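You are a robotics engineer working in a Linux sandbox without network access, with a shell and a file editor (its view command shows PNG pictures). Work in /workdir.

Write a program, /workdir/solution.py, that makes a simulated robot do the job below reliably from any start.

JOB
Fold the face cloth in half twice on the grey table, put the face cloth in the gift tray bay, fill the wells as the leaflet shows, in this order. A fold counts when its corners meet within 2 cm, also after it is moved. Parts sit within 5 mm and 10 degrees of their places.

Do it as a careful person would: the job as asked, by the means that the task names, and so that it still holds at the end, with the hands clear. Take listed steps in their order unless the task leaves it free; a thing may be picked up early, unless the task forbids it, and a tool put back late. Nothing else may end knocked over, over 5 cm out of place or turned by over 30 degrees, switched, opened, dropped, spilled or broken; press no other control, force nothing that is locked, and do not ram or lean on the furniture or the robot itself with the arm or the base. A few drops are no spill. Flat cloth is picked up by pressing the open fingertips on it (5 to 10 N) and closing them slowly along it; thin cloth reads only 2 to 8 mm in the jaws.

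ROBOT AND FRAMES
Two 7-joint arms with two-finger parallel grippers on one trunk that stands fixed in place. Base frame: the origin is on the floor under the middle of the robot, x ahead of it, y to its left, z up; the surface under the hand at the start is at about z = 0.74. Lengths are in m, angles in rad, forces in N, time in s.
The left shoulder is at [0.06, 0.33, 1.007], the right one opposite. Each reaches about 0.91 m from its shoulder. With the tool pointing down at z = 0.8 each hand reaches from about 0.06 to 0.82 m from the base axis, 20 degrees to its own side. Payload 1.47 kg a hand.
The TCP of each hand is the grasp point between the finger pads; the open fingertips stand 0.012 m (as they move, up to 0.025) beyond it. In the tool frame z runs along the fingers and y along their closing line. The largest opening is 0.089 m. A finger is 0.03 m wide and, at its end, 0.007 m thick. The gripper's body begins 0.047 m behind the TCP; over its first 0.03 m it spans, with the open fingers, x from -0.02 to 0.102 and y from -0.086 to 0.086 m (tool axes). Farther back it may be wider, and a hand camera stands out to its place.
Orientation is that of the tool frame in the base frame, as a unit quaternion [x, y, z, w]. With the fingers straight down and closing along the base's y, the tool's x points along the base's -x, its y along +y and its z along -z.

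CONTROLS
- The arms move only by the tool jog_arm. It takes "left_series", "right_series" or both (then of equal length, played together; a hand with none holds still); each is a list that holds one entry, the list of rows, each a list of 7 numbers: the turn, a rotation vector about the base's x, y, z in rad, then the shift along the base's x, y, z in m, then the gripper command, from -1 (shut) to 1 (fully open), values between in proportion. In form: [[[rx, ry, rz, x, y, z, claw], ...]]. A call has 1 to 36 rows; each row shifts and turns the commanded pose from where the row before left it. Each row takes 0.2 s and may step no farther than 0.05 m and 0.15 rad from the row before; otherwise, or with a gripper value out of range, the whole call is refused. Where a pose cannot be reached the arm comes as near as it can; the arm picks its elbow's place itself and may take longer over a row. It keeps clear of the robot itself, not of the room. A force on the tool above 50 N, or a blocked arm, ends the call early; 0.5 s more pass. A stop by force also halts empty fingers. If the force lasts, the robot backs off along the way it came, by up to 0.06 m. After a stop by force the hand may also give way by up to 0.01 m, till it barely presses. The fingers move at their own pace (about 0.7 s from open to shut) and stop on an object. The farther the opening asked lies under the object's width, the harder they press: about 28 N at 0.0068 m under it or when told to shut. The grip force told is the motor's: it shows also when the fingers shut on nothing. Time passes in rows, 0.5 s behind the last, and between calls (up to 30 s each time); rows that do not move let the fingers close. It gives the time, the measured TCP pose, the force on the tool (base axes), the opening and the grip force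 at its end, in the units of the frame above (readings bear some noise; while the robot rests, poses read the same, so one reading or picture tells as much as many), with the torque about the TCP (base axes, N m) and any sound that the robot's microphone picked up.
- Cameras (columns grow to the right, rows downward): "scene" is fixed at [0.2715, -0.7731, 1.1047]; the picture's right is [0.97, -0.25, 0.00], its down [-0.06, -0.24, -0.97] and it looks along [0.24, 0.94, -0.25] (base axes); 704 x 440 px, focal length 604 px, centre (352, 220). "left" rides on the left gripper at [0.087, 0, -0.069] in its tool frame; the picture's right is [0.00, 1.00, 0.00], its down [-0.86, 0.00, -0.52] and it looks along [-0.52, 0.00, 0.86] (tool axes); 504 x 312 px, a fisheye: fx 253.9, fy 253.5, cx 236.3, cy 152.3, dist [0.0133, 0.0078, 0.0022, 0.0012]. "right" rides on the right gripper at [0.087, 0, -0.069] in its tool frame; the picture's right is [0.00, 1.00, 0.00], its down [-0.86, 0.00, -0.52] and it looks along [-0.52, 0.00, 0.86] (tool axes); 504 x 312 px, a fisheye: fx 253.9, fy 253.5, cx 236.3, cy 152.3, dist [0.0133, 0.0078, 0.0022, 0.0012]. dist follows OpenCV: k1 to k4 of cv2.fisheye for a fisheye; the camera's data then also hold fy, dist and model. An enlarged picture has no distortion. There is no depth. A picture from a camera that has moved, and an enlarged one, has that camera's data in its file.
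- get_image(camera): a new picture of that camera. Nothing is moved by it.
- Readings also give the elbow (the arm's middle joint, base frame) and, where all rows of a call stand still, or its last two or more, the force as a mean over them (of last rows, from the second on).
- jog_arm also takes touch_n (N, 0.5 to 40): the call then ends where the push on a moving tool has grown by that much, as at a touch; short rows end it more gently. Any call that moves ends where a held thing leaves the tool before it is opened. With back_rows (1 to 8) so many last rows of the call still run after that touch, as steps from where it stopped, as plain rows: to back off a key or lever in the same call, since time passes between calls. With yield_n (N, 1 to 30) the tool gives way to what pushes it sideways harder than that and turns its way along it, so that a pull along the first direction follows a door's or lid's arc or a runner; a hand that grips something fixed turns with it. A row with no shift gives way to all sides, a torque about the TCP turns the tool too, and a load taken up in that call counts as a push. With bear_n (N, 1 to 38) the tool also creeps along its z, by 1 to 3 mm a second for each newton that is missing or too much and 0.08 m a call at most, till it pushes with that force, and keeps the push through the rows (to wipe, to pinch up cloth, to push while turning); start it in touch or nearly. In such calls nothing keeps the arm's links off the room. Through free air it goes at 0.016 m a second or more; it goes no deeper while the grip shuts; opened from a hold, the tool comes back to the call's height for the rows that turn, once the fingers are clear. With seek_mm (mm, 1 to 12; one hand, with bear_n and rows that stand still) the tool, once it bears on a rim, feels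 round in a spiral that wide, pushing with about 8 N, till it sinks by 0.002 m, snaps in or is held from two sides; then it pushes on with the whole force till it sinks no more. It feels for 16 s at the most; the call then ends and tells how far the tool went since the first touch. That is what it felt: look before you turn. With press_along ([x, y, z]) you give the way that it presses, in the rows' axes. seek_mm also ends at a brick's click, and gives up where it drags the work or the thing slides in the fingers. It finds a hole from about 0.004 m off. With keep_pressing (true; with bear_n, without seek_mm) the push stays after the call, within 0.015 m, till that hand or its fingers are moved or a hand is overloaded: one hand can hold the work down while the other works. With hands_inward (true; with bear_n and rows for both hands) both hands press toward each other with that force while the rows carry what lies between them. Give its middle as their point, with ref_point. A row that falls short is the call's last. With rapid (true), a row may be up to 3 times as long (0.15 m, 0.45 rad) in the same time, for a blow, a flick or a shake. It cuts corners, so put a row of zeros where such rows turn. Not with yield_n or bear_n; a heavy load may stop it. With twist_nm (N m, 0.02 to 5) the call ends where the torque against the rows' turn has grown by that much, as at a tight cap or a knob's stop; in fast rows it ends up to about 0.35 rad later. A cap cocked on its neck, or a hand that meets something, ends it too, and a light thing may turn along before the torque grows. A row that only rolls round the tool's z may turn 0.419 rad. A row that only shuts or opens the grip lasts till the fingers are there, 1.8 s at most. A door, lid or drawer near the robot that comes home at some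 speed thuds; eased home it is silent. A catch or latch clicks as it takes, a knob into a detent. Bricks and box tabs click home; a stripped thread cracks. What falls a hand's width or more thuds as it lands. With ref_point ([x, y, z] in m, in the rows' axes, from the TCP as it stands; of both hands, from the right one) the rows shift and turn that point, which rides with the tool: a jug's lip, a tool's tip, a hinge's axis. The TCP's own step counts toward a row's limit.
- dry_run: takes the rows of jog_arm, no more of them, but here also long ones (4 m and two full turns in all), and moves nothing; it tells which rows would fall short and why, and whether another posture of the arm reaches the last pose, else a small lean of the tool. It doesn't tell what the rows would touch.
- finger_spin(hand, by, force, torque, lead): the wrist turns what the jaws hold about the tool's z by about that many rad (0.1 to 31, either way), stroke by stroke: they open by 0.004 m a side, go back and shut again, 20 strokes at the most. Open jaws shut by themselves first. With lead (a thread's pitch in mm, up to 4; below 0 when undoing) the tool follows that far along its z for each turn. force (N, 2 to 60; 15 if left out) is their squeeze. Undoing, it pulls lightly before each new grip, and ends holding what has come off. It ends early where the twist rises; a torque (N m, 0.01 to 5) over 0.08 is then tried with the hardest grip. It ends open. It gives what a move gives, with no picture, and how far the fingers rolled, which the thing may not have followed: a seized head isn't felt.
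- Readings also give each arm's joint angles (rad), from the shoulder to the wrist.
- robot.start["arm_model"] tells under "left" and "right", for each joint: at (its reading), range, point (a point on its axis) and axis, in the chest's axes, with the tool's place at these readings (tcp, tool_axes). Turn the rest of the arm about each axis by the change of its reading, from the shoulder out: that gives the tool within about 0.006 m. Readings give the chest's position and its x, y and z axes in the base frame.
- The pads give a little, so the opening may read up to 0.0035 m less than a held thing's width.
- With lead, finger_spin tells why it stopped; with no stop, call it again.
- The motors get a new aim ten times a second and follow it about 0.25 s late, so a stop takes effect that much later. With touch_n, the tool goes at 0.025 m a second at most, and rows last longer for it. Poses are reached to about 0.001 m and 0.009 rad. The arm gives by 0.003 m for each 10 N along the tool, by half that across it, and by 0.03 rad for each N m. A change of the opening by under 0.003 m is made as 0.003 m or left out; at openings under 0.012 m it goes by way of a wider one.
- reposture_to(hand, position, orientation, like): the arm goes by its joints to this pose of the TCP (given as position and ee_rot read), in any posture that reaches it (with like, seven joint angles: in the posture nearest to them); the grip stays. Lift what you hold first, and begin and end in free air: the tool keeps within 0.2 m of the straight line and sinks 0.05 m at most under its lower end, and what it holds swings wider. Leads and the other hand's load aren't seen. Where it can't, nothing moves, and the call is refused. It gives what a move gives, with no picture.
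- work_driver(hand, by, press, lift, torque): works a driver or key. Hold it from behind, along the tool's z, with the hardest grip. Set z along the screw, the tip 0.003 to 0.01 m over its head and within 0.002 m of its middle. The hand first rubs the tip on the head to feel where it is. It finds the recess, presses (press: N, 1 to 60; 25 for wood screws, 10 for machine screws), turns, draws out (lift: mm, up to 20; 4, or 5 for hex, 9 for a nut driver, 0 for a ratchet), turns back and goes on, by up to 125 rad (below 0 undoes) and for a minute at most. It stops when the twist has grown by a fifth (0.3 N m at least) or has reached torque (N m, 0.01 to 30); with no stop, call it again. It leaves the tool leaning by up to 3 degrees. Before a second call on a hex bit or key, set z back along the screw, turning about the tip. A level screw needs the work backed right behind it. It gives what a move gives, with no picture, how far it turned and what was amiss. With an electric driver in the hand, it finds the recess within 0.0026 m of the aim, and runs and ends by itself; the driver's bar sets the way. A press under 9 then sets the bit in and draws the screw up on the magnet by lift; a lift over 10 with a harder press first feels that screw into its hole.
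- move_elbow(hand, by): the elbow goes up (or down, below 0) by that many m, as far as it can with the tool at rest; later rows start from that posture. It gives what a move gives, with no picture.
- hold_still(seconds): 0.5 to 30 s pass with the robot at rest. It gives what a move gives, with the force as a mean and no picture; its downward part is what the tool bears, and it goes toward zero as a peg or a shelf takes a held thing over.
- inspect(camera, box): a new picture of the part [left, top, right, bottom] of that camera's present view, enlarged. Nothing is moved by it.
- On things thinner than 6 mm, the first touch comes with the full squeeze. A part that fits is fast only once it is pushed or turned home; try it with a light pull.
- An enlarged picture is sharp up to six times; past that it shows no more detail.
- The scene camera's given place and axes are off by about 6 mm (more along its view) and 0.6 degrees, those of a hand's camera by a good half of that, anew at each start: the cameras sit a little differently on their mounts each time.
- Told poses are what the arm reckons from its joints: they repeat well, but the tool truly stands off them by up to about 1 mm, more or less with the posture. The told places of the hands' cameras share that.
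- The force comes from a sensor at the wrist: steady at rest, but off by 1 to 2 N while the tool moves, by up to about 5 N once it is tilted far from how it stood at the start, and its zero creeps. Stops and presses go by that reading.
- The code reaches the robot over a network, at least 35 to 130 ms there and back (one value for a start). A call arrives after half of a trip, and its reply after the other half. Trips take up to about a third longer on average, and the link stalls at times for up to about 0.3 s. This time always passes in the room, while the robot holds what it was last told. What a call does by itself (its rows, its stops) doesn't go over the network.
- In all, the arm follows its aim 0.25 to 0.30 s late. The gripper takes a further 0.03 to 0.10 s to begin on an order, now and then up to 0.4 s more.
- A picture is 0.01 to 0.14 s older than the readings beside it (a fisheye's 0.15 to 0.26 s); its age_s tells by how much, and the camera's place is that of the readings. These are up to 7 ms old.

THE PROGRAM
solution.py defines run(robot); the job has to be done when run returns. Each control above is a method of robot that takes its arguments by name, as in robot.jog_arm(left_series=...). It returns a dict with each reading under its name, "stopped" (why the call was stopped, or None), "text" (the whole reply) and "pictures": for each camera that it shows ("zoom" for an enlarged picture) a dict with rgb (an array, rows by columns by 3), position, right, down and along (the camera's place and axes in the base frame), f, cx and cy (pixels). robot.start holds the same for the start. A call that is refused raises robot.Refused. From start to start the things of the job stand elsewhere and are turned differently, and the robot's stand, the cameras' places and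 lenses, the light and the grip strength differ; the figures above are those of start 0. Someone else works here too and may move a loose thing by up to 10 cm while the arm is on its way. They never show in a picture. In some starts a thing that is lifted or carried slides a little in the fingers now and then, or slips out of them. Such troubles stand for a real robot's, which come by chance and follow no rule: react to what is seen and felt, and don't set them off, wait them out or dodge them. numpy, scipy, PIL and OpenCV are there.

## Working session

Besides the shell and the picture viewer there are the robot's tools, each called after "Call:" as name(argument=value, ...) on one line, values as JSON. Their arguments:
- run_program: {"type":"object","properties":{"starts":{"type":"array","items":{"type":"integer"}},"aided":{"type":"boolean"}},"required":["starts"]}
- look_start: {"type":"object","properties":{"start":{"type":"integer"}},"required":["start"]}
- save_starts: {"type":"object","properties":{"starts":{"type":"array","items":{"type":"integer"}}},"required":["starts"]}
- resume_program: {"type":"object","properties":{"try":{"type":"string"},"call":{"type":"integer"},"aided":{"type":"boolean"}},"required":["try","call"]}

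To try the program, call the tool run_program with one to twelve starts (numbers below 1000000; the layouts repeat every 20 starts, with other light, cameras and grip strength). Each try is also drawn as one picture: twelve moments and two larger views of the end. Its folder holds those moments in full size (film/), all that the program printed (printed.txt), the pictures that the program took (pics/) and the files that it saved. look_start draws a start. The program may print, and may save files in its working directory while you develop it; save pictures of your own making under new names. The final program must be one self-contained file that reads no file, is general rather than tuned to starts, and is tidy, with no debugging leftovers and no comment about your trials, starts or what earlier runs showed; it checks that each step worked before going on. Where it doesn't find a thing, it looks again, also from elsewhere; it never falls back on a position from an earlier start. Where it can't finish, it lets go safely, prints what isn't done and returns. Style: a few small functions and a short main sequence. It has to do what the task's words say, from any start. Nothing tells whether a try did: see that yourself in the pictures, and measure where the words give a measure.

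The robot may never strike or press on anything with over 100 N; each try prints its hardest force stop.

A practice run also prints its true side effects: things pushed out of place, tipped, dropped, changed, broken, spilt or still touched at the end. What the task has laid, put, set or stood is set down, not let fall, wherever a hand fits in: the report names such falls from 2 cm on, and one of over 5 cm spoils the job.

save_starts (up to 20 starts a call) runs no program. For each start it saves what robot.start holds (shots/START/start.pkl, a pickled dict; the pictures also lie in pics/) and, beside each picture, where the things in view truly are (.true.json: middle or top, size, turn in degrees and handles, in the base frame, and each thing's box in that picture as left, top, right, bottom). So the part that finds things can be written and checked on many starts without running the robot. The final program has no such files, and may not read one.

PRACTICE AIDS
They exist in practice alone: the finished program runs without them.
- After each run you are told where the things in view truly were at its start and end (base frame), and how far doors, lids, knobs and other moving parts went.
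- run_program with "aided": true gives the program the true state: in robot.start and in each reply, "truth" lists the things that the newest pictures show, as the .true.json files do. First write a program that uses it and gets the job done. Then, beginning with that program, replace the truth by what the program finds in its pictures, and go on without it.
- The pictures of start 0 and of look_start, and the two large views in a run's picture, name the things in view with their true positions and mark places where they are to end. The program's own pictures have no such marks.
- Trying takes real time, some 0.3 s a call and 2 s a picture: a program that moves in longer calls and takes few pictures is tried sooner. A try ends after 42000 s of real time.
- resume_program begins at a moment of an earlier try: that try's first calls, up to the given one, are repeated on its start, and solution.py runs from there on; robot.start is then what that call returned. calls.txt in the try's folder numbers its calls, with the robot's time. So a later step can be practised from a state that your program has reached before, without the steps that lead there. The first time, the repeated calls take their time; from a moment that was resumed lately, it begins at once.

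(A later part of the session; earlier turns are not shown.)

```bash
cd /workdir; cat src/e_stray.py; cat dev.py
```

```text
# ---------------------------------------------------------------- seeing a part that fell

Stray = namedtuple("Stray", "kind middle axis")  # the axis runs from the foot to the top


def kind_map(picture, kind, known):
    """Per pixel: the colour's logarithm, and whether it is that of such a part's body and of its cap; nan on known parts."""
    hue, saturation, brightness = cv2.split(cv2.cvtColor(np.nan_to_num(picture["rgb"]), cv2.COLOR_RGB2HSV))
    table = np.percentile(brightness[saturation < 0.2], 65)
    body = cap = (saturation < 0.2) & (brightness > min(1.2 * table, (table + 255) / 2))
    if kind == "vial":
        body, cap = 0.7 * body + (is_brown(hue, saturation, brightness) & (saturation > 0.6)), brightness < 0.55 * table
    elif kind != "balm":
        body = cap = is_soap(kind, hue, saturation)
    layers = np.dstack([np.log(picture["rgb"] + 10), body, cap]).astype(np.float32)
    layers[np.isnan(picture["rgb"][..., 0])] = np.nan
    bodies = [at_height(at, (TABLE + top) / 2) + rims(radius + 2 * MM, top - TABLE) for at, radius, top in known]
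    return without(dict(picture, rgb=layers), bodies)


def read(picture, points):
    """What a picture holds at points in space; nan outside it."""
    uv, (rows, columns) = np.rint(pixels(picture, points)).astype(int), picture["rgb"].shape[:2]
    inside = (uv >= 0).all(-1) & (uv < [columns, rows]).all(-1)
    return np.where(inside[..., None], picture["rgb"][uv[..., 1] % rows, uv[..., 0] % columns], np.nan)


def likeness(maps, shape, middles, axes, slack):
    """For many poses of a part, how well (up to 1) its outline and colours agree with the pictures."""
    levels = np.r_[np.tile(np.linspace(0.05, 0.95, 8), 2), np.zeros(5), np.ones(5)][:, None]
    arc = np.radians([30, 60, 90, 120, 150])
    around = np.r_[np.zeros(8), np.full(8, np.pi), -arc, arc][:, None]
    radii, scores = np.where(levels < 0.76, shape.width / 2, shape.top), []
    for picture in maps:
        sight = middles - picture["position"]
        side = unit(np.cross(axes, sight))
        outer = np.cross(side, axes) * -np.sign((axes * sight).sum(-1, keepdims=True))
        spokes = np.cos(around) * side[:, None] + np.sin(around) * outer[:, None]
        core, inner, beyond = (read(picture, middles[:, None] + (levels - 0.5) * (shape.height + 2 * grown) * axes[:, None]
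                                    + (radii + grown) * spokes) for grown in (-6 * MM, -slack, slack))
        colour = np.where(levels[:, 0] < 0.76, core[..., 3], core[..., 4]) * (1 - 0.7 * beyond[..., 3])
        edge = dist(inner[..., :3], beyond[..., :3])
        scores.append(np.nan_to_num(colour * (edge + 0.05) / (edge + 0.3), nan=0.2).mean(1))
    return np.mean(scores, 0)


def half_height(shape, axes):
    """How far a part reaches below its middle."""
    return abs(axes[..., 2]) * shape.height / 2 + dist(axes[..., :2], 0) * shape.width / 2


def fit_stray(pictures, kind, xy, known):
    """The pose of a part that lies anyhow at one of some places, off the `known` parts; and how well it fits."""
    shape, maps, chance = SHAPES[kind], [kind_map(picture, kind, known) for picture in pictures], np.random.default_rng(0)
    middles = np.vstack([at_height(xy, TABLE + z) for z in np.arange(0.009, 0.07, 0.005)])
    shown = np.array([read(picture, middles)[:, 3] for picture in maps])
    middles = middles[((shown > 0).sum(0) >= 2) & ~(shown == 0).any(0)]
    if not len(middles):
        return None, 0
    middles, axes = chance.choice(middles, 3000), chance.normal(size=(3000, 3))
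    for spread in np.geomspace(0.5, 0.02, 14):
        axes = unit(axes)
        middles[:, 2] = np.maximum(middles[:, 2], TABLE + half_height(shape, axes))
        scores = likeness(maps, shape, middles, axes, (1 + 5 * spread) * MM)
        best = np.argsort(-scores)[:100]
        stray = Stray(kind, middles[best[0]], axes[best[0]])
        middles, axes = (np.tile(kept[best], (12, 1)) + np.r_[np.zeros((100, 3)), chance.normal(0, size * spread, (1100, 3))]
                         for kept, size in ((middles, 0.014), (axes, 0.8)))
        axes[-200:] *= -1
    return stray, scores.max()


def sight_stray(scene, kind, spot):
    """A part near a spot that is not among the known ones, and how well it shows. It may stand on the foam or the cloth."""
    pictures, shape, known = scene.all_round(spot), SHAPES[kind], scene.standing()
    for ground in [TABLE + 0.022] if shape is SOAP else [TABLE, FOAM]:
        for part in find_parts(pictures, grid(spot, 0.11), ground=ground):
            new = all(dist(part.at, at) > 0.012 for at, _, _ in known)
            if part.kind == kind and new and (shape is not SOAP or scene.off_cloth(part.at) < 0.01):
                return Stray(kind, at_height(part.at, ground + shape.height / 2), UP), 1
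    xy = grid(spot, 0.1)[::3, ::3].reshape(-1, 2)
    return fit_stray(pictures, kind, xy[xy[:, 0] < scene.tray[0] + 0.125], known)


def find_stray(scene, kind, near):
    """Looks for a part that is astray round a place, then further and further from it. None if there is none in reach."""
    scene.arms.asked["right"] = OPEN
    spots = [np.array([x, scene.tray[1] + y]) for x in scene.edge + np.array([0.08, 0.22, 0.36]) for y in np.arange(-0.16, 0.5, 0.16)]
    for spot in filter(in_range, [near, *sorted(spots, key=lambda spot: dist(spot, near))]):
        stray, score = sight_stray(scene, kind, spot)
        if score > 0.35 and dist(stray.middle[:2], spot) > 0.06 and in_range(stray.middle):
            stray, score = sight_stray(scene, kind, stray.middle[:2])
        if score > (0.53 if SHAPES[kind] is SOAP else 0.45) and in_range(stray.middle):
            return stray
    return None


def shows_boss(picture, xy):
    """Whether the soap at a place shows the raised middle of its top side."""
    return roundness([picture], grid(xy, 0.03), TABLE + SOAP.height, 0.0075)[26:35, 26:35].max() > 0.25


def cap_side(picture, middle, axis):
    """1 if a lying balm's cap lies toward `axis`, else -1: the cap's edge shows as a thin dark line."""
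    strip = grid((0, 0), (0.024, 0.005))
    light = colours(picture, middle[:2] + strip[..., :1] * axis[:2] + strip[..., 1:] * toward(heading(axis) + 90), TABLE + BALM.width)
    line = np.median(cv2.morphologyEx(light.mean(2), cv2.MORPH_BLACKHAT, np.ones((5, 1))), 1)
    return 1 if line[-12:-3].max() > line[3:12].max() else -1


def settled(scene, stray):
    """The exact pose of a part that stands or lies on the bare table; None if it leans or rests on something."""
    shape = SHAPES[stray.kind]
    axis = UP * np.sign(stray.axis[2]) if abs(stray.axis[2]) > 0.7 else unit(stray.axis * [1, 1, 0])
    middle = at_height(stray.middle[:2], TABLE + half_height(shape, axis))
    if off_tray(scene.tray, middle[:2]) < shape.width / 2 or axis @ stray.axis < 0.85 or stray.middle[2] > middle[2] + 0.01:
        return None
    picture = scene.arms.look("right", middle + half_height(shape, axis) * UP, 20, 0.17, 0.05)
    if shape is SOAP and axis[2]:
        if circle(picture, middle[:2], TABLE + shape.height, shape.width / 2 - 0.7 * MM) is None:
            return None
        axis = UP if shows_boss(picture, middle[:2]) else -UP
    elif shape is BALM:
        axis = UP if axis[2] else axis * cap_side(picture, middle, axis)
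    return Stray(stray.kind, middle, axis)


# ---------------------------------------------------------------- putting a fallen part right

TURNING_LEANS = np.linspace(-30, 60, 7)


def turning_points(facing):
    """The low points that hand, camera and part sweep in tipping the part over, from its place on the table."""
    body = [[x, y, -back] for x in np.arange(-0.03, 0.12, 0.028) for y in np.arange(-0.07, 0.08, 0.02)
            for back in np.arange(0.07, 0.18, 0.025) if x < 0.04 or abs(y) < 0.04]
    turns = [tool(facing, lean) for lean in TURNING_LEANS]
    part = [rims(0.012, length, tool(facing)[:, 0]) for length in (0, 0.04, 0.08)]
    points = np.vstack([np.r_[finger_points(turn, 0.055), body @ turn.T] for turn in turns] + part)
    return points[points[:, 2] < 0.07] + 0.012 * UP


def turning_reach(xy, facing):
    turns = [tool(facing, lean) for lean in TURNING_LEANS[[0, -1]]]
    return all(in_reach("right", tips_at(xy, TABLE, turn), turn, 0.02) for turn in turns)


def turning_facing(scene, stray):
    """A facing with which a part can be tipped over where it lies, or None."""
    xy = stray.middle[:2]
    facings = (90, 75, 105) if stray.axis[2] else [heading(stray.axis) % 180]
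    return next((facing for facing in facings if abs(facing - 90) < 40 and xy[0] > scene.edge + 0.04 and turning_reach(xy, facing)
                 and scene.room(at_height(xy, TABLE) + turning_points(facing)) > 0.004), None)


def turning_place(scene):
    """The place for tipping a part over with the fewest others in the way, and the zone that has to be clear for it."""
    points = turning_points(90)
    swept = {shape.height: KDTree(points[points[:, 2] < shape.height + 0.01, :2]) for shape in SHAPES.values()}

    def zone(place):
        return lambda xy, shape: swept[shape.height].query(xy - place)[0] - shape.width / 2 - 0.012

    places = grid((scene.edge + 0.085, scene.tray[1] + 0.05), (0.025, 0.12))[::12, ::12].reshape(-1, 2)
    place = min(places, key=lambda at: len(in_way(scene, zone(at))) + 9 * (not turning_reach(at, 90)) - at[0])
    return place, zone(place)


def reach_down(arms, shape, tips, turn):
    """Brings the open fingers round a part with their tips at a point, or as low as they get."""
    opening, grasp = shape.width + 0.018, tips - turn[:, 2] * tip_length(shape.width)
    arms.travel(right=Via(at_height(grasp[:2], TABLE + 0.14), turn, opening))
    arms.move({"right": [Via(at_height(grasp[:2], max(grasp[2] + 0.04, TABLE + 0.1)), turn), Via()]})
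    if arms.move({"right": [Via(grasp, turn)]}, touch_n=3):
        arms.move({"right": [Via(arms.pose("right")[0] + (MM + tip_length(shape.width) - tip_length(opening)) * UP)]})


def grip(arms, shape, middle):
    """Closes the fingers on a part. Gives its middle in the tool frame, or None."""
    arms.move({"right": [Via(opening=0.0), Via()]})
    tcp, turn = arms.pose("right")
    return (middle - tcp) @ turn * [1, 0, 1] if holds(arms, shape) else None


def best_hold(scene, stray, chance):
    """The place of the fingertips and the turn that take a part across its axis with much room; not always the same."""
    shape, upright = SHAPES[stray.kind], abs(stray.axis[2]) > 0.75
    depth = 0.003 if shape is SOAP else 0.0 if upright else shape.width / 2 + 0.003

    def hold(facing, shift):
        turn = tool(facing, min(least_lean("right", stray.middle[:2], TABLE + 0.03, facing), 30))
        turn = within_reach("right", Via(tips_at(stray.middle[:2], TABLE + 0.02, turn), turn), stray.middle).turn
        tips = stray.middle + shift * stray.axis + 0.015 * turn[2, 0] * at_height(toward(facing), 1)
        room = scene.room(tips + finger_points(turn, shape.width + 0.018))
        merit = min(room, 0.006) - 0.1 * abs(shift) - 0.02 * turn[2, 2] - 2e-5 * abs(facing - 40) + 0.002 * chance.random()
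        return merit, tips - depth * UP, turn

    facings = range(-70, 121, 10) if upright else [f for f in heading(stray.axis) + np.arange(-360, 361, 180) if -70 < f < 130]
    shifts = (0,) if upright or shape is SOAP else (-0.02, -0.01, 0, 0.01 * (shape is BALM))
    return max((hold(facing, shift) for facing in facings for shift in shifts), key=lambda way: way[0])[1:]


def move_aside(scene, stray, chance, place=None):
    """Takes a part as it lies and lays it on the turning place, or else on a free spot. Gives where it is let go."""
    arms, shape = scene.arms, SHAPES[stray.kind]
    tips, turn = best_hold(scene, stray, chance)
    facing, lean = facing_and_lean(turn)
    if shape is not SOAP:
        slope = np.degrees(np.arctan2(stray.axis[2], stray.axis[:2] @ toward(facing)))
        lean = np.clip(lean - ((slope + 45) % 90 - 45), -20, 50)
    xy, facing = free_spot(scene, stray.kind, stray.middle[:2], lean) if place is None else (place, 90)
    reach_down(arms, shape, tips, turn)
    middle = grip(arms, shape, stray.middle)
    if middle is not None:
        turns = turns_to(arms, tool(facing, lean), 8 + int(dist(xy, stray.middle[:2]) / 0.022))
        load = np.r_[finger_points(turn, shape.width) + tips - stray.middle, rims(shape.width / 2, shape.height, stray.axis)] @ turn
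        route = low_route(scene, np.array([load @ t.T for t in turns]), stray.middle[:2], xy)
        way = [foot_at(middle, at[:2], at[2] + 0.012, t) for at, t in zip(route, turns)]
        if follow(scene, shape, middle, [Via(arms.pose("right")[0] + 0.02 * UP)] + way):
            arms.move({"right": [foot_at(middle, xy, TABLE, turns[-1])]}, touch_n=3)
    let_go(arms, shape)
    return stray.middle[:2] if middle is None else foot_place(arms, middle)[:2]


def tip_over(scene, stray, facing):
    """Stands a part up by quarter turns about the closing line. Between two of them it rests within the loose fingers."""
    arms, shape, xy = scene.arms, SHAPES[stray.kind], stray.middle[:2]
    way = 1 if stray.axis[2] or stray.axis[:2] @ toward(facing) > 0 else -1
    turns, ahead = [tool(facing, lean) for lean in TURNING_LEANS[::way]], way * at_height(toward(facing), 0)
    heights = [half_height(shape, axis) for axis in ((-UP, ahead, UP) if stray.axis[2] else (ahead, UP))]
    for stroke, (before, after) in enumerate(zip(heights, heights[1:])):
        below, behind = np.minimum(np.array([before, after]) - 0.002 - 0.015 * abs(np.array(turns)[[0, -1], 2, 0]), 0.01)
        tips = at_height(xy, TABLE + before - below) - behind * ahead
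        if stroke == 0:
            reach_down(arms, shape, tips, turns[0])
        else:
            back = [Via(tips_at(tips[:2], TABLE + 0.003, turn, shape.width), turn) for turn in turns[::-1]]
            arms.move({"right": [Via(opening=shape.width + 0.008), Via(), *back, Via()]})
        middle = grip(arms, shape, at_height(xy, TABLE + before))
        if middle is None:
            break
        arc = [foot_at(middle, xy, TABLE + 0.007 + before * np.cos(angle) + after * np.sin(angle), turn)
               for angle, turn in zip(np.linspace(0, np.pi / 2, len(turns)), turns)]
        if not follow(scene, shape, middle, arc):
            break
        arms.move({"right": [Via(arc[-1].tcp - 0.012 * UP, arc[-1].turn)]}, touch_n=2)
    let_go(arms, shape)


def stand_up(scene, kind, near):
    """Finds a part that is astray and takes the step that is due, till it stands upright on the table."""
    chance = np.random.default_rng(int(scene.arms.now["time"]))
    for _ in range(8):
        stray = find_stray(scene, kind, near)
        if stray is None:
            return
        near, level = stray.middle[:2], settled(scene, stray)
        facing, (place, zone) = level and turning_facing(scene, level), turning_place(scene)
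        if level and level.axis[2] > 0:
            return scene.parts.append(Part(kind, level.middle[:2]))
        if facing:
            tip_over(scene, level, facing)
        elif not level and abs(stray.axis[2]) > 0.75:
            near = move_aside(scene, stray, chance)
        elif not in_way(scene, zone):
            near = move_aside(scene, level or stray, chance, place)
        else:
            scene.fallen = [stray]
            cleared, scene.fallen = clear_away(scene, zone), []
            if not cleared:
                return


def tidy_up(scene):
    """Looks at everything afresh, and at soaps in new places closely. Parts astray are found and stood on the table."""
    known = scene.parts
    scene.note_tray()
    scene.note_wells()
    scene.note_parts(scene.overview())
    for part in scene.parts:
        if SHAPES[part.kind] is SOAP and all(part.kind != old.kind or dist(part.at, old.at) > 0.012 for old in known):
            level = settled(scene, Stray(part.kind, at_height(part.at, TABLE), UP))
            if level is None or level.axis[2] < 0:
                scene.parts, scene.lost = [p for p in scene.parts if p is not part], part.at
    for kind in scene.missing():
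        print(f"A part does not stand on the table ({kind}); looking for it.")
        unseen = [old.at for old in known if old.kind == kind and all(dist(old.at, p.at) > 0.012 for p in scene.parts)]
        stand_up(scene, kind, [*unseen, scene.lost][0])
"""logging wrappers for development"""
import os,time,pickle,functools,numpy as np
np.set_printoptions(suppress=True,linewidth=200,precision=4)
def log(*a):
    with open('log.txt','a') as f: print(*a,file=f)
def start_no(): return int(os.getcwd().split('start')[-1].split('_')[0])
class Cap(BaseException): pass
class Spy:
    def __init__(s,r): s._r=r; s.start=r.start; s.Refused=r.Refused; s.t=0; s.n=0; s.truth=r.start.get('truth'); s.known={}; s.shots=[]; s.cap=1200
    def true(s,name): return [t for t in s.truth or [] if name in t['name']]
    def __getattr__(s,n):
        def f(**k):
            if s.t>s.cap: raise Cap()
            t=time.time(); r=getattr(s._r,n)(**k); s.t=r.get('time',s.t); s.n+=1
            if 'truth' in r and r['pictures']: s.truth=r['truth']
            keep=[l for l in r['text'].split('\n') if not any(x in l for x in('chest','elbow','joint','torque','ee_rot')) or 'reach' in l or 'stop' in l]
            with open('texts.txt','a') as g: print(s.n,n,'real %.1f'%(time.time()-t),{a:(len(b[0]) if 'series' in a else b) for a,b in k.items()},' | '.join(keep),file=g)
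            for l in r['text'].split('\n'):
                if 'out of reach' in l: log('   !!',s.n,l[:170])
            return r
        return f
def fmt(x):
    if isinstance(x,np.ndarray): return str(np.round(x,4)) if x.size<13 else 'arr'
    if isinstance(x,(tuple,list)): return '('+','.join(fmt(y) for y in x[:12])+')'
    if isinstance(x,float): return '%.4f'%x
    if isinstance(x,dict): return 'dict'
    return str(x) if isinstance(x,(str,int,bool,np.bool_,type(None))) else '.'
def trace(P,spy,names,args=True):
    for n in names.split():
        def w(f,n=n):
            @functools.wraps(f)
            def g(*a,**k):
                r=f(*a,**k); log('%d t=%.1f'%(spy.n,spy.t),n,fmt([x for x in a if fmt(x) not in('.','dict')]) if args else '','->',fmt(r)); return r
            return g
        setattr(P,n,w(getattr(P,n)))
def keep_pictures(P,spy):
    f=P.Arms.picture
    def g(self,hand,point,radius):
        p=f(self,hand,point,radius); q=dict(p,rgb=np.clip(p['rgb'],0,400).astype(np.float16),point=np.array(point))
        pickle.dump((q,spy.truth,{k:v for k,v in self.now.items() if k not in('pictures','truth','text')}),open('pic_%03d.pkl'%spy.n,'wb')); return p
    P.Arms.picture=g
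def cloth_truth(spy):
    t=spy.true('face cloth'); return np.array(t[0]['own_corners']) if t else None
def cstr(spy,O):
    c=cloth_truth(spy)
    if c is None: return 'none'
    c=np.rint((c-[*O,.74])*1000).astype(int); t=spy.true('face cloth')[0]
    d=c[:,None]-c[None]; sp=np.linalg.norm(d[...,:2],axis=2).max()
    if sp<90:
        m=np.rint(c[:,:2].mean(0)).astype(int)
        return 'at %d,%d: '%tuple(m)+' '.join('%d,%d,%d'%tuple(q-[*m,0]) for q in c)+' SPREAD %d/%d open %.2f top %d'%(sp,np.linalg.norm(d,axis=2).max(),t['lies_open'],(t['top_z']-.74)*1000)
    return ' '.join('%d,%d,%d'%tuple(q) for q in c)+' open %.2f top %d'%(t['lies_open'],(t['top_z']-.74)*1000)
def watch_cloth(P,spy):
    """truth of the corners at each picture, and a scene picture after each move with cloth in a hand"""
    import cv2
    O=np.array([t for t in spy.start['truth'] if t['name']=='grey table'][0]['top'][:2]); spy.O=O; spy.on=False; spy.both=False
    f=P.Arms.picture
    def g(self,hand,point,radius):
        p=f(self,hand,point,radius)
        if spy.on: log('   pic',spy.n,hand,cstr(spy,O))
        return p
    P.Arms.picture=g
    m=P.Arms.move
    def h(self,ways,*a,**k):
        r=m(self,ways,*a,**k)
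        if spy.on and any(self.asked[x]==0 for x in ways) and (len(ways)==1 or spy.both):
            w=' '.join('%s w%.1f tip%s'%(x[0],self.width(x)*1000,np.rint((self.pose(x)[0]+self.pose(x)[1][:,2]*.0245-[*O,.74])*1000).astype(int)) for x in ways)
            zoom(P,spy,self.pose(list(ways)[0])[0])
            log('   mv',spy.n,'t%.1f'%spy.t,w,'|',cstr(spy,O),'STOP' if r else '')
        return r
    P.Arms.move=h
def watch_parts(P,spy):
    """true place of the held part against the program's idea, just before it goes in"""
    f=P.insert
    def g(arms,shape,foot,xy,turn):
        spy.get_image(camera='right'); b=P.foot_place(arms,foot)
        c=[t for t in spy.truth if any(k in t['name'] for k in('guest','vial','balm'))]
        if c:
            t=min(c,key=lambda t:np.linalg.norm(np.array(t['centre'])-b-[0,0,.02]))
            held='%s w%.1f %s tilt %d'%(kind_of(t['name']),arms.width('right')*1000,np.round((np.array(t['centre'])-[0,0,t['size'][2]/2]-b)*1000,1),t['tilt'])
        else: held='?'
        if spy.miss: xy=xy+spy.miss(); held+=' MISS'
        t0=spy.t; r=f(arms,shape,foot,xy,turn); log('   %d'%spy.n,held,'insert %s took %.1f foot z %.1f'%(r,spy.t-t0,(P.foot_place(arms,foot)[2]-.744)*1000)); return r
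    spy.miss=None
    P.insert=g

def zoom(P,spy,p,half=0.13):
    import cv2
    c=spy.start['pictures']['scene']; c=dict(c,axes=P.camera_axes(c),position=np.array(c['position']))
    p=np.array([p[0],p[1],(p[2]+.74)/2]); uv=P.pixels(c,p); h=c['f']*half/np.linalg.norm(p-c['position'])
    H,W=c['rgb'].shape[:2]; box=np.clip([uv[0]-h,uv[1]-.75*h,uv[0]+h,uv[1]+.75*h],0,[W,H,W,H])
    try: im=spy.inspect(camera='scene',box=[int(v) for v in box])['pictures']['zoom']['rgb']
    except Exception: im=spy.get_image(camera='scene')['pictures']['scene']['rgb']
    cv2.imwrite('sc_%03d.jpg'%spy.n,im[:,:,::-1])

def kind_of(n): return 'vial' if 'vial' in n else 'balm' if 'balm' in n else n.split()[0] if 'guest' in n else None
def nearest(spy,kind,xy):
    c=[t for t in spy.truth or [] if kind_of(t['name'])==kind]
    return min(c,key=lambda t:np.linalg.norm(np.array(t['centre'][:2])-xy[:2])) if c else None
def sstr(P,spy,s):
    if s is None: return 'None'
    t=nearest(spy,s.kind,s.middle)
    out='%s at %s tilt %d head %d'%(s.kind,np.rint((s.middle-[0,0,.74])*1000).astype(int),np.degrees(np.arccos(np.clip(s.axis[2],-1,1))),P.heading(s.axis))
    return out+(' | true tilt %d yaw %d err %s'%(t['tilt'],t['yaw'],np.rint((s.middle-t['centre'])*1000).astype(int)) if t else ' | no truth')
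def watch_strays(P,spy):
    def wrap(n,show):
        f=getattr(P,n)
        @functools.wraps(f)
        def g(*a,**k):
            n0=spy.n; r=f(*a,**k); log('%d-%d t=%.0f %s'%(n0,spy.n,spy.t,n),show(r,*a)); return r
        setattr(P,n,g)
    def fit(r,sc,kind,near):
        pickle.dump((kind,near,sc.standing()),open('fit_%03d.pkl'%spy.n,'wb')); return '%.2f '%r[1]+sstr(P,spy,r[0])
    wrap('sight_stray',fit)
    wrap('settled',lambda r,*a:sstr(P,spy,r))
    wrap('move_aside',lambda r,sc,s,c,*pl:'%s %s'%(fmt(r),'TURN' if pl else 'free'))
    wrap('grip',lambda r,arms,*a:'%s w%.1f %s'%(fmt(r),arms.width('right')*1000,P.facing_and_lean(arms.pose('right')[1]).round()))
    wrap('tip_over',lambda r,sc,s,f:'facing %d'%f)
    wrap('set_down',lambda r,sc,k,*a:'%s %s %s'%(k,r,fmt(sc.parts[-1].at) if r else ''))
    wrap('tidy_up',lambda r,sc:'filled %d missing %s'%(len(sc.filled),sc.missing()))
    wrap('fill',lambda r,sc,w:'%s %s'%(w.kind,r))
    fo=P.follow
    def follow(scene,shape,foot,way):
        t0=spy.t; r=fo(scene,shape,foot,way); arms=scene.arms; b=P.foot_place(arms,foot)
        if not r:
            log('LOST',spy.n,'h%d'%(shape.height*1000),'after %.1f of %d rows'%(spy.t-t0,len(way)),'at',np.rint((b-[*spy.O,.74])*1000).astype(int),'w%.1f'%(arms.width('right')*1000),str(arms.now['stopped'])[:70])
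            spy.hold_still(seconds=1); spy.get_image(camera='right')
        elif spy.held: spy.get_image(camera='right')
        c=[t for t in spy.truth or [] if kind_of(t['name']) and abs(t['size'][2]-shape.height)<.001]
        if c and (spy.held or not r):
            t=min(c,key=lambda t:np.linalg.norm(np.array(t['centre'])-b-[0,0,shape.height/2])); e=(np.array(t['centre'])-[0,0,shape.height/2]-b)*1000
            if not r or abs(e).max()>2.5 or t['tilt']>2: log('   part',kind_of(t['name']),np.rint(e).astype(int),'tilt',t['tilt'])
        return r
    P.follow=follow; spy.held=False
    P.print=lambda *a:log('PRINT',spy.n,*a)
    init=P.Scene.__init__
    def start(self,arms): spy.scene=self; init(self,arms)
    P.Scene.__init__=start
    f=P.Scene.note_wells
    def note_wells(self):
        b=set(self.filled); f(self); a=set(self.filled); spy.scene=self
        if a!=b: log('%d note_wells lost %s gained %s'%(spy.n,[w.kind for w in b-a],[w.kind for w in a-b]))
    P.Scene.note_wells=note_wells
    r=P.Arms.reposture
    def rp(self,hand,via): log('REPOSTURE',spy.n,hand); r(self,hand,via)
    P.Arms.reposture=rp
def report(P,spy):
    spy.cap=1e9; spy.scene.note_tray()
    tr=[t for t in spy.truth or [] if t['name']=='gift tray']
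    if not tr: return log('no tray in view')
    a=tr[0]['yaw']-90; a=(a+90)%180-90; tray=np.r_[np.array(tr[0]['centre'][:2])-.0715*P.toward(a+90),a]; out=[]
    for w in P.WELLS:
        xy=P.on_tray(tray,w.at); t=nearest(spy,w.kind,xy)
        out.append('%s %s'%(w.kind[:3],'?' if t is None else '%d/%d/%d'%(P.dist(t['centre'][:2],xy)*1000,t['foot_top_z'][0]*1000-744,t['tilt'])+('/y%d'%((t['yaw']-a+15)%30-15) if w.shape is P.SOAP else '')))
    log('END t=%.0f'%spy.t,' '.join(out))
def induce(P,spy,s,soaps=2,tall=3):
    """practice only: let some parts fall on their way"""
    rng=np.random.default_rng(s); todo=set([*rng.choice(6,soaps,False),*6+rng.choice(5,tall,False)]); fill,follow=P.fill,P.follow; on=[False]
    @functools.wraps(fill)
    def f(scene,well):
        i=P.WELLS.index(well); on[0]=i in todo; todo.discard(i)
        try: return fill(scene,well)
        finally: on[0]=False
    def g(scene,shape,foot,way):
        if not on[0]: return follow(scene,shape,foot,way)
        on[0]=False; k=int(rng.integers(2,len(way)+1)); gap=shape.width+.014
        if k>=len(way)-1: way=way+[way[-1]._replace(tcp=way[-1].tcp+P.at_height(rng.normal(0,.005,2),0)),P.Via(),P.Via(opening=gap),P.Via()]
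        else: way=way[:k]+[way[k]._replace(opening=gap),way[k+1]]
        scene.arms.move({'right':way},step=.03); scene.lost=P.foot_place(scene.arms,foot)[:2]; log('DROP',spy.n,k,fmt(P.foot_place(scene.arms,foot))); return False
    P.fill,P.follow=f,g
def resumed(P,spy):
    """Arms for a resumed try"""
    st=dict(spy.hold_still(seconds=.5)); st['pictures']={h:spy.get_image(camera=h)['pictures'][h] for h in('left','right','scene')}; spy.start=st
    return P.Arms(spy)
```

```bash
cd /workdir; cat t71.py; echo ------; cat plain.py; echo ------; cat m3.py; echo -----; cat t72.py; echo ----; cat t73.py; echo ----; cat j048.py | head -40; cat judge.py; ls runs | tail -40
```

```text
from plain import *
import sys
run='048_start258'; tiles=[]
print('cast',P.colour_cast(cv2.imread('runs/'+run+'/pics/000_left.png')[...,::-1]))
for n in (66,91,139,183,287,396,404,77):
    p=pic(run,n,'left'); raw=cv2.imread('runs/%s/pics/%03d_zoom.png'%(run,n))
    c=P.places(p,np.array(raw.shape[1::-1])/2,P.TABLE)
    o=P.cloth_outline(p,c,0.27 if n not in(183,396,77) else 0.1,P.TABLE+0.01)
    h,w=raw.shape[:2]; print(n,raw[h//2,w//2][::-1],p['rgb'][h//2,w//2].round(),raw[int(h*.4),w//2][::-1],p['rgb'][int(h*.4),w//2].round(),'table',raw[h//2,20][::-1],p['rgb'][h//2,20].round())
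    if o is not None: cv2.polylines(raw,[P.pixels(p,P.at_height(o,P.TABLE+0.01)).astype(np.int32)],True,(0,0,255),2)
    tiles.append(cv2.resize(raw,(480,480)))
cv2.imwrite('v/b.png',np.vstack([np.hstack(tiles[:4]),np.hstack(tiles[4:])]))
------
import json,cv2,numpy as np,glob, prog as P
def pic(run,n,hand='right'):
    d='runs/'+run+'/pics/'
    j=json.load(open(d+'%03d_zoom.json'%n)); rgb=cv2.imread(d+'%03d_zoom.png'%n)[...,::-1]
    cast=P.colour_cast(cv2.imread(d+'000_%s.png'%hand)[...,::-1])
    j['position']=np.array(j['position']); j['axes']=P.camera_axes(j); j['hand']=hand; j['body']=j['axes']
    j['rgb']=P.without_cast(rgb,cast); return j
def numbers(run): return sorted(int(f.split('/')[-1].split('_')[0]) for f in glob.glob('runs/'+run+'/pics/*_zoom.json'))
------
import glob,cv2,numpy as np,json,sys
# python m3.py run first last size : montage of a plain run's pictures
d='runs/'+sys.argv[1]; a,b,S=map(int,sys.argv[2:5])
tiles=[]
for f in sorted(glob.glob(d+'/pics/*_zoom.png'),key=lambda f:int(f.split('/')[-1].split('_')[0])):
    n=int(f.split('/')[-1].split('_')[0])
    if a<=n<=b:
        im=cv2.imread(f); t=np.zeros((S,S,3),np.uint8); k=S/max(im.shape[:2]); r=cv2.resize(im,None,fx=k,fy=k,interpolation=cv2.INTER_AREA); t[:r.shape[0],:r.shape[1]]=r[:S,:S]
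        cv2.putText(t,str(n),(3,18),0,0.6,(0,0,255),2); tiles.append(t)
C=1920//S
while len(tiles)%C: tiles.append(np.zeros((S,S,3),np.uint8))
cv2.imwrite('v/a.png',np.vstack([np.hstack(tiles[i:i+C]) for i in range(0,len(tiles),C)]))
-----
from plain import *
import types
np.set_printoptions(suppress=True,precision=4,linewidth=200)
run='048_start259'
sc=P.Scene.__new__(P.Scene); sc.filled=P.WELLS[:6]; sc.fallen=[]; sc.parts=[]; sc.cloth=np.zeros((1,2))
sc.tray=P.find_tray(pic(run,294),np.array([.626,-.059,0]),0.05,sc.filled); print(sc.tray); sc.edge=.339
tiles=[]
for ns in ((316,319,322),(331,334,337),(375,378,381),(404,407,410),(546,549,552),(604,607,610)):
    ps=[pic(run,n) for n in ns]; spot=P.places(ps[1],np.array([ps[1]['cx'],ps[1]['cy']]),P.FOAM)*0+np.array([.66,-.125])
    xy=P.grid(spot,0.06)[::3,::3].reshape(-1,2)
    st,score=P.fit_stray(ps,'vial',xy,sc.standing())
    tips,turn=P.best_hold(sc,st,np.random.default_rng(1))
    print(ns,'mid',st.middle,'axis',st.axis,'score %.2f'%score,'tips',tips,P.facing_and_lean(turn),'room',sc.room(tips+P.finger_points(turn,0.043)), 'room35',sc.room(tips+P.finger_points(turn,0.033)))
    p=ps[1]; raw=cv2.imread('runs/%s/pics/%03d_zoom.png'%(run,ns[1]))
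    for q in P.pixels(p,st.middle+P.rims(0.0125,0.068,st.axis)).astype(int): cv2.circle(raw,tuple(q),2,(0,255,0),-1)
    fp=tips+P.finger_points(turn,0.043)
    for q in P.pixels(p,fp[::5]).astype(int): cv2.circle(raw,tuple(q),3,(0,0,255),-1)
    c=P.pixels(p,st.middle).astype(int); r=int(raw.shape[0]*.25)
    tiles.append(cv2.resize(cv2.getRectSubPix(raw,(2*r,2*r),(float(c[0]),float(c[1]))),(500,500)))
cv2.imwrite('v/b.png',np.vstack([np.hstack(tiles[:3]),np.hstack(tiles[3:])]))
----
from plain import *
np.set_printoptions(suppress=True,precision=4,linewidth=200)
run='048_start259'; N=[n for n in numbers(run) if n>=760]
gaps=[(a,b-a) for a,b in zip(N,N[1:]) if b-a>4]; print(gaps)
keep=[n for i,n in enumerate(N) if i+1<len(N) and (N[i+1]-n>4 or P.dist(pic(run,n)['along'],[0,0,-1])<.17 and pic(run,n)['position'][2]<1.01)]
S=192; tiles=[]
for n in keep[:100]:
    t=cv2.resize(cv2.imread('runs/%s/pics/%03d_zoom.png'%(run,n)),(S,S),interpolation=cv2.INTER_AREA); cv2.putText(t,str(n),(3,18),0,0.6,(0,0,255),2); tiles.append(t)
while len(tiles)%10: tiles.append(np.zeros((S,S,3),np.uint8))
cv2.imwrite('v/a.png',np.vstack([np.hstack(tiles[i:i+10]) for i in range(0,len(tiles),10)]))
ps=[pic(run,n) for n in (495,498,501)]
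for g in (P.TABLE,P.FOAM): print(g,P.find_parts(ps,P.grid((.46,-.15),.11),ground=g))
print(P.find_parts([pic(run,504)],P.grid((.46,-.16),.045),0.3))
----
from judge import judge
judge(252,(626,-9),(629,-6),[692,55,691,58,689,70,684,64],[686,-131,626,-131,567,-131,686,-186,628,-187,567,-186,660,-236,701,-235,623,-235,587,-236,551,-237])
judge(253,(626,41),(628,44),[690,101,688,110,691,120,688,111],[687,-81,627,-80,567,-81,686,-136,627,-136,568,-136,660,-184,701,-186,622,-186,550,-187,586,-186])
judge(274,(626,-59),(626,-58),[688,7,691,1,685,15,685,12],[687,-181,625,-181,567,-181,687,-236,625,-237,566,-236,659,-285,700,-284,551,-286,622,-287,586,-284])
judge(255,(627,41),(628,43),[691,105,691,102,691,117,690,111],[687,-80,628,-81,567,-81,688,-136,628,-136,566,-136,662,-184,701,-185,588,-186,552,-185,624,-185])
judge(256,(578,92),(576,93),[639,154,637,152,640,167,639,159],[639,-30,578,-30,518,-31,639,-86,580,-86,520,-87,612,-134,652,-135,575,-135,539,-136,503,-136])
judge(257,(627,41),(629,43),[693,101,690,107,692,118,688,111],[688,-80,629,-80,567,-81,687,-135,628,-135,568,-136,661,-184,702,-185,588,-185,625,-186,552,-186])
judge(260,(628,91),(627,94),[690,158,688,152,691,166,686,165],[689,-31,629,-31,568,-32,689,-86,628,-87,568,-87,662,-134,701,-134,551,-135,624,-137,588,-135])
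judge(261,(727,-9),(729,-10),[792,51,790,55,789,67,783,60],[788,-131,728,-131,668,-132,788,-187,729,-186,667,-187,802,-235,762,-235,723,-236,689,-235,651,-237])
judge(264,(576,-59),(575,-56),[639,8,634,4,636,18,635,15],[637,-182,577,-181,515,-182,637,-236,577,-237,517,-237,611,-285,650,-285,536,-286,500,-287,573,-286])
judge(270,(577,-9),(574,-1),[635,69,635,55,637,69,631,75],[637,-131,578,-132,518,-132,637,-186,577,-187,518,-187,610,-234,652,-236,574,-236,537,-235,502,-236])
import numpy as np
W=[(.06,-.122),(0,-.122),(-.06,-.122),(.06,-.177),(0,-.177),(-.06,-.177)]; V=[(.034,-.2262),(.074,-.2262)]; B=[(-.076,-.2262),(-.04,-.2262),(-.004,-.2262)]
def judge(s,bay,mid,corners,parts):
    c=np.array(corners).reshape(4,2); p=np.array(parts).reshape(11,2)-bay
    sp=np.linalg.norm(c[:,None]-c[None],axis=2).max()
    e=[np.linalg.norm(p[i]-np.array(W[i])*1000) for i in range(6)]+[np.linalg.norm(p[6:8]-np.array(v)*1000,axis=1).min() for v in V]+[np.linalg.norm(p[8:]-np.array(v)*1000,axis=1).min() for v in B]
    print(s,'corners %.1f mm'%sp,'top-bottom',c[1]-c[0],'cloth off bay middle %.0f'%np.linalg.norm(np.subtract(mid,bay)),'worst part %.1f mm'%max(e),'OK' if sp<20 and max(e)<5 else 'FAIL')
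042_start207
042_start214
042_start219
042_start223
042_start224
042_start225
042_start226
042_start228
042_start229
042_start230
043_start240
043_start241
043_start242
043_start243
043_start244
043_start245
043_start246
043_start247
043_start248
043_start249
043_start250
043_start251
044_start250
045_start250
046_start5
046_start6
047_start10
047_start11
048_start252
048_start253
048_start255
048_start256
048_start257
048_start258
048_start259
048_start260
048_start261
048_start264
048_start270
048_start274
```

```bash
cd /workdir; python t71.py
```

```text
cast [1.0140845 1.025932  0.9596978]
66 [254 242 115] [248. 235. 126.] [255 255 163] [251. 251. 169.] table [255 253 254] [265. 265. 265.]
91 [255 255 165] [251. 251. 173.] [255 255 181] [251. 251. 189.] table [254 255 255] [265. 265. 265.]
139 [253 253 150] [251. 251. 159.] [253 253 161] [251. 251. 173.] table [253 252 253] [264. 264. 264.]
183 [252 252 254] [265. 265. 265.] [253 255 253] [265. 265. 265.] table [254 253 255] [265. 265. 265.]
287 [253 254 164] [251. 251. 171.] [255 255 191] [251. 251. 197.] table [255 255 255] [265. 265. 265.]
396 [255 255 255] [265. 265. 265.] [254 252 254] [265. 265. 265.] table [255 255 254] [265. 265. 265.]
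404 [253 253 166] [251. 251. 173.] [254 255 255] [265. 265. 265.] table [253 253 252] [264. 264. 264.]
77 [142 123  43] [138. 120.  46.] [150 131  41] [147. 127.  41.] table [218 225 215] [215. 219. 224.]
```

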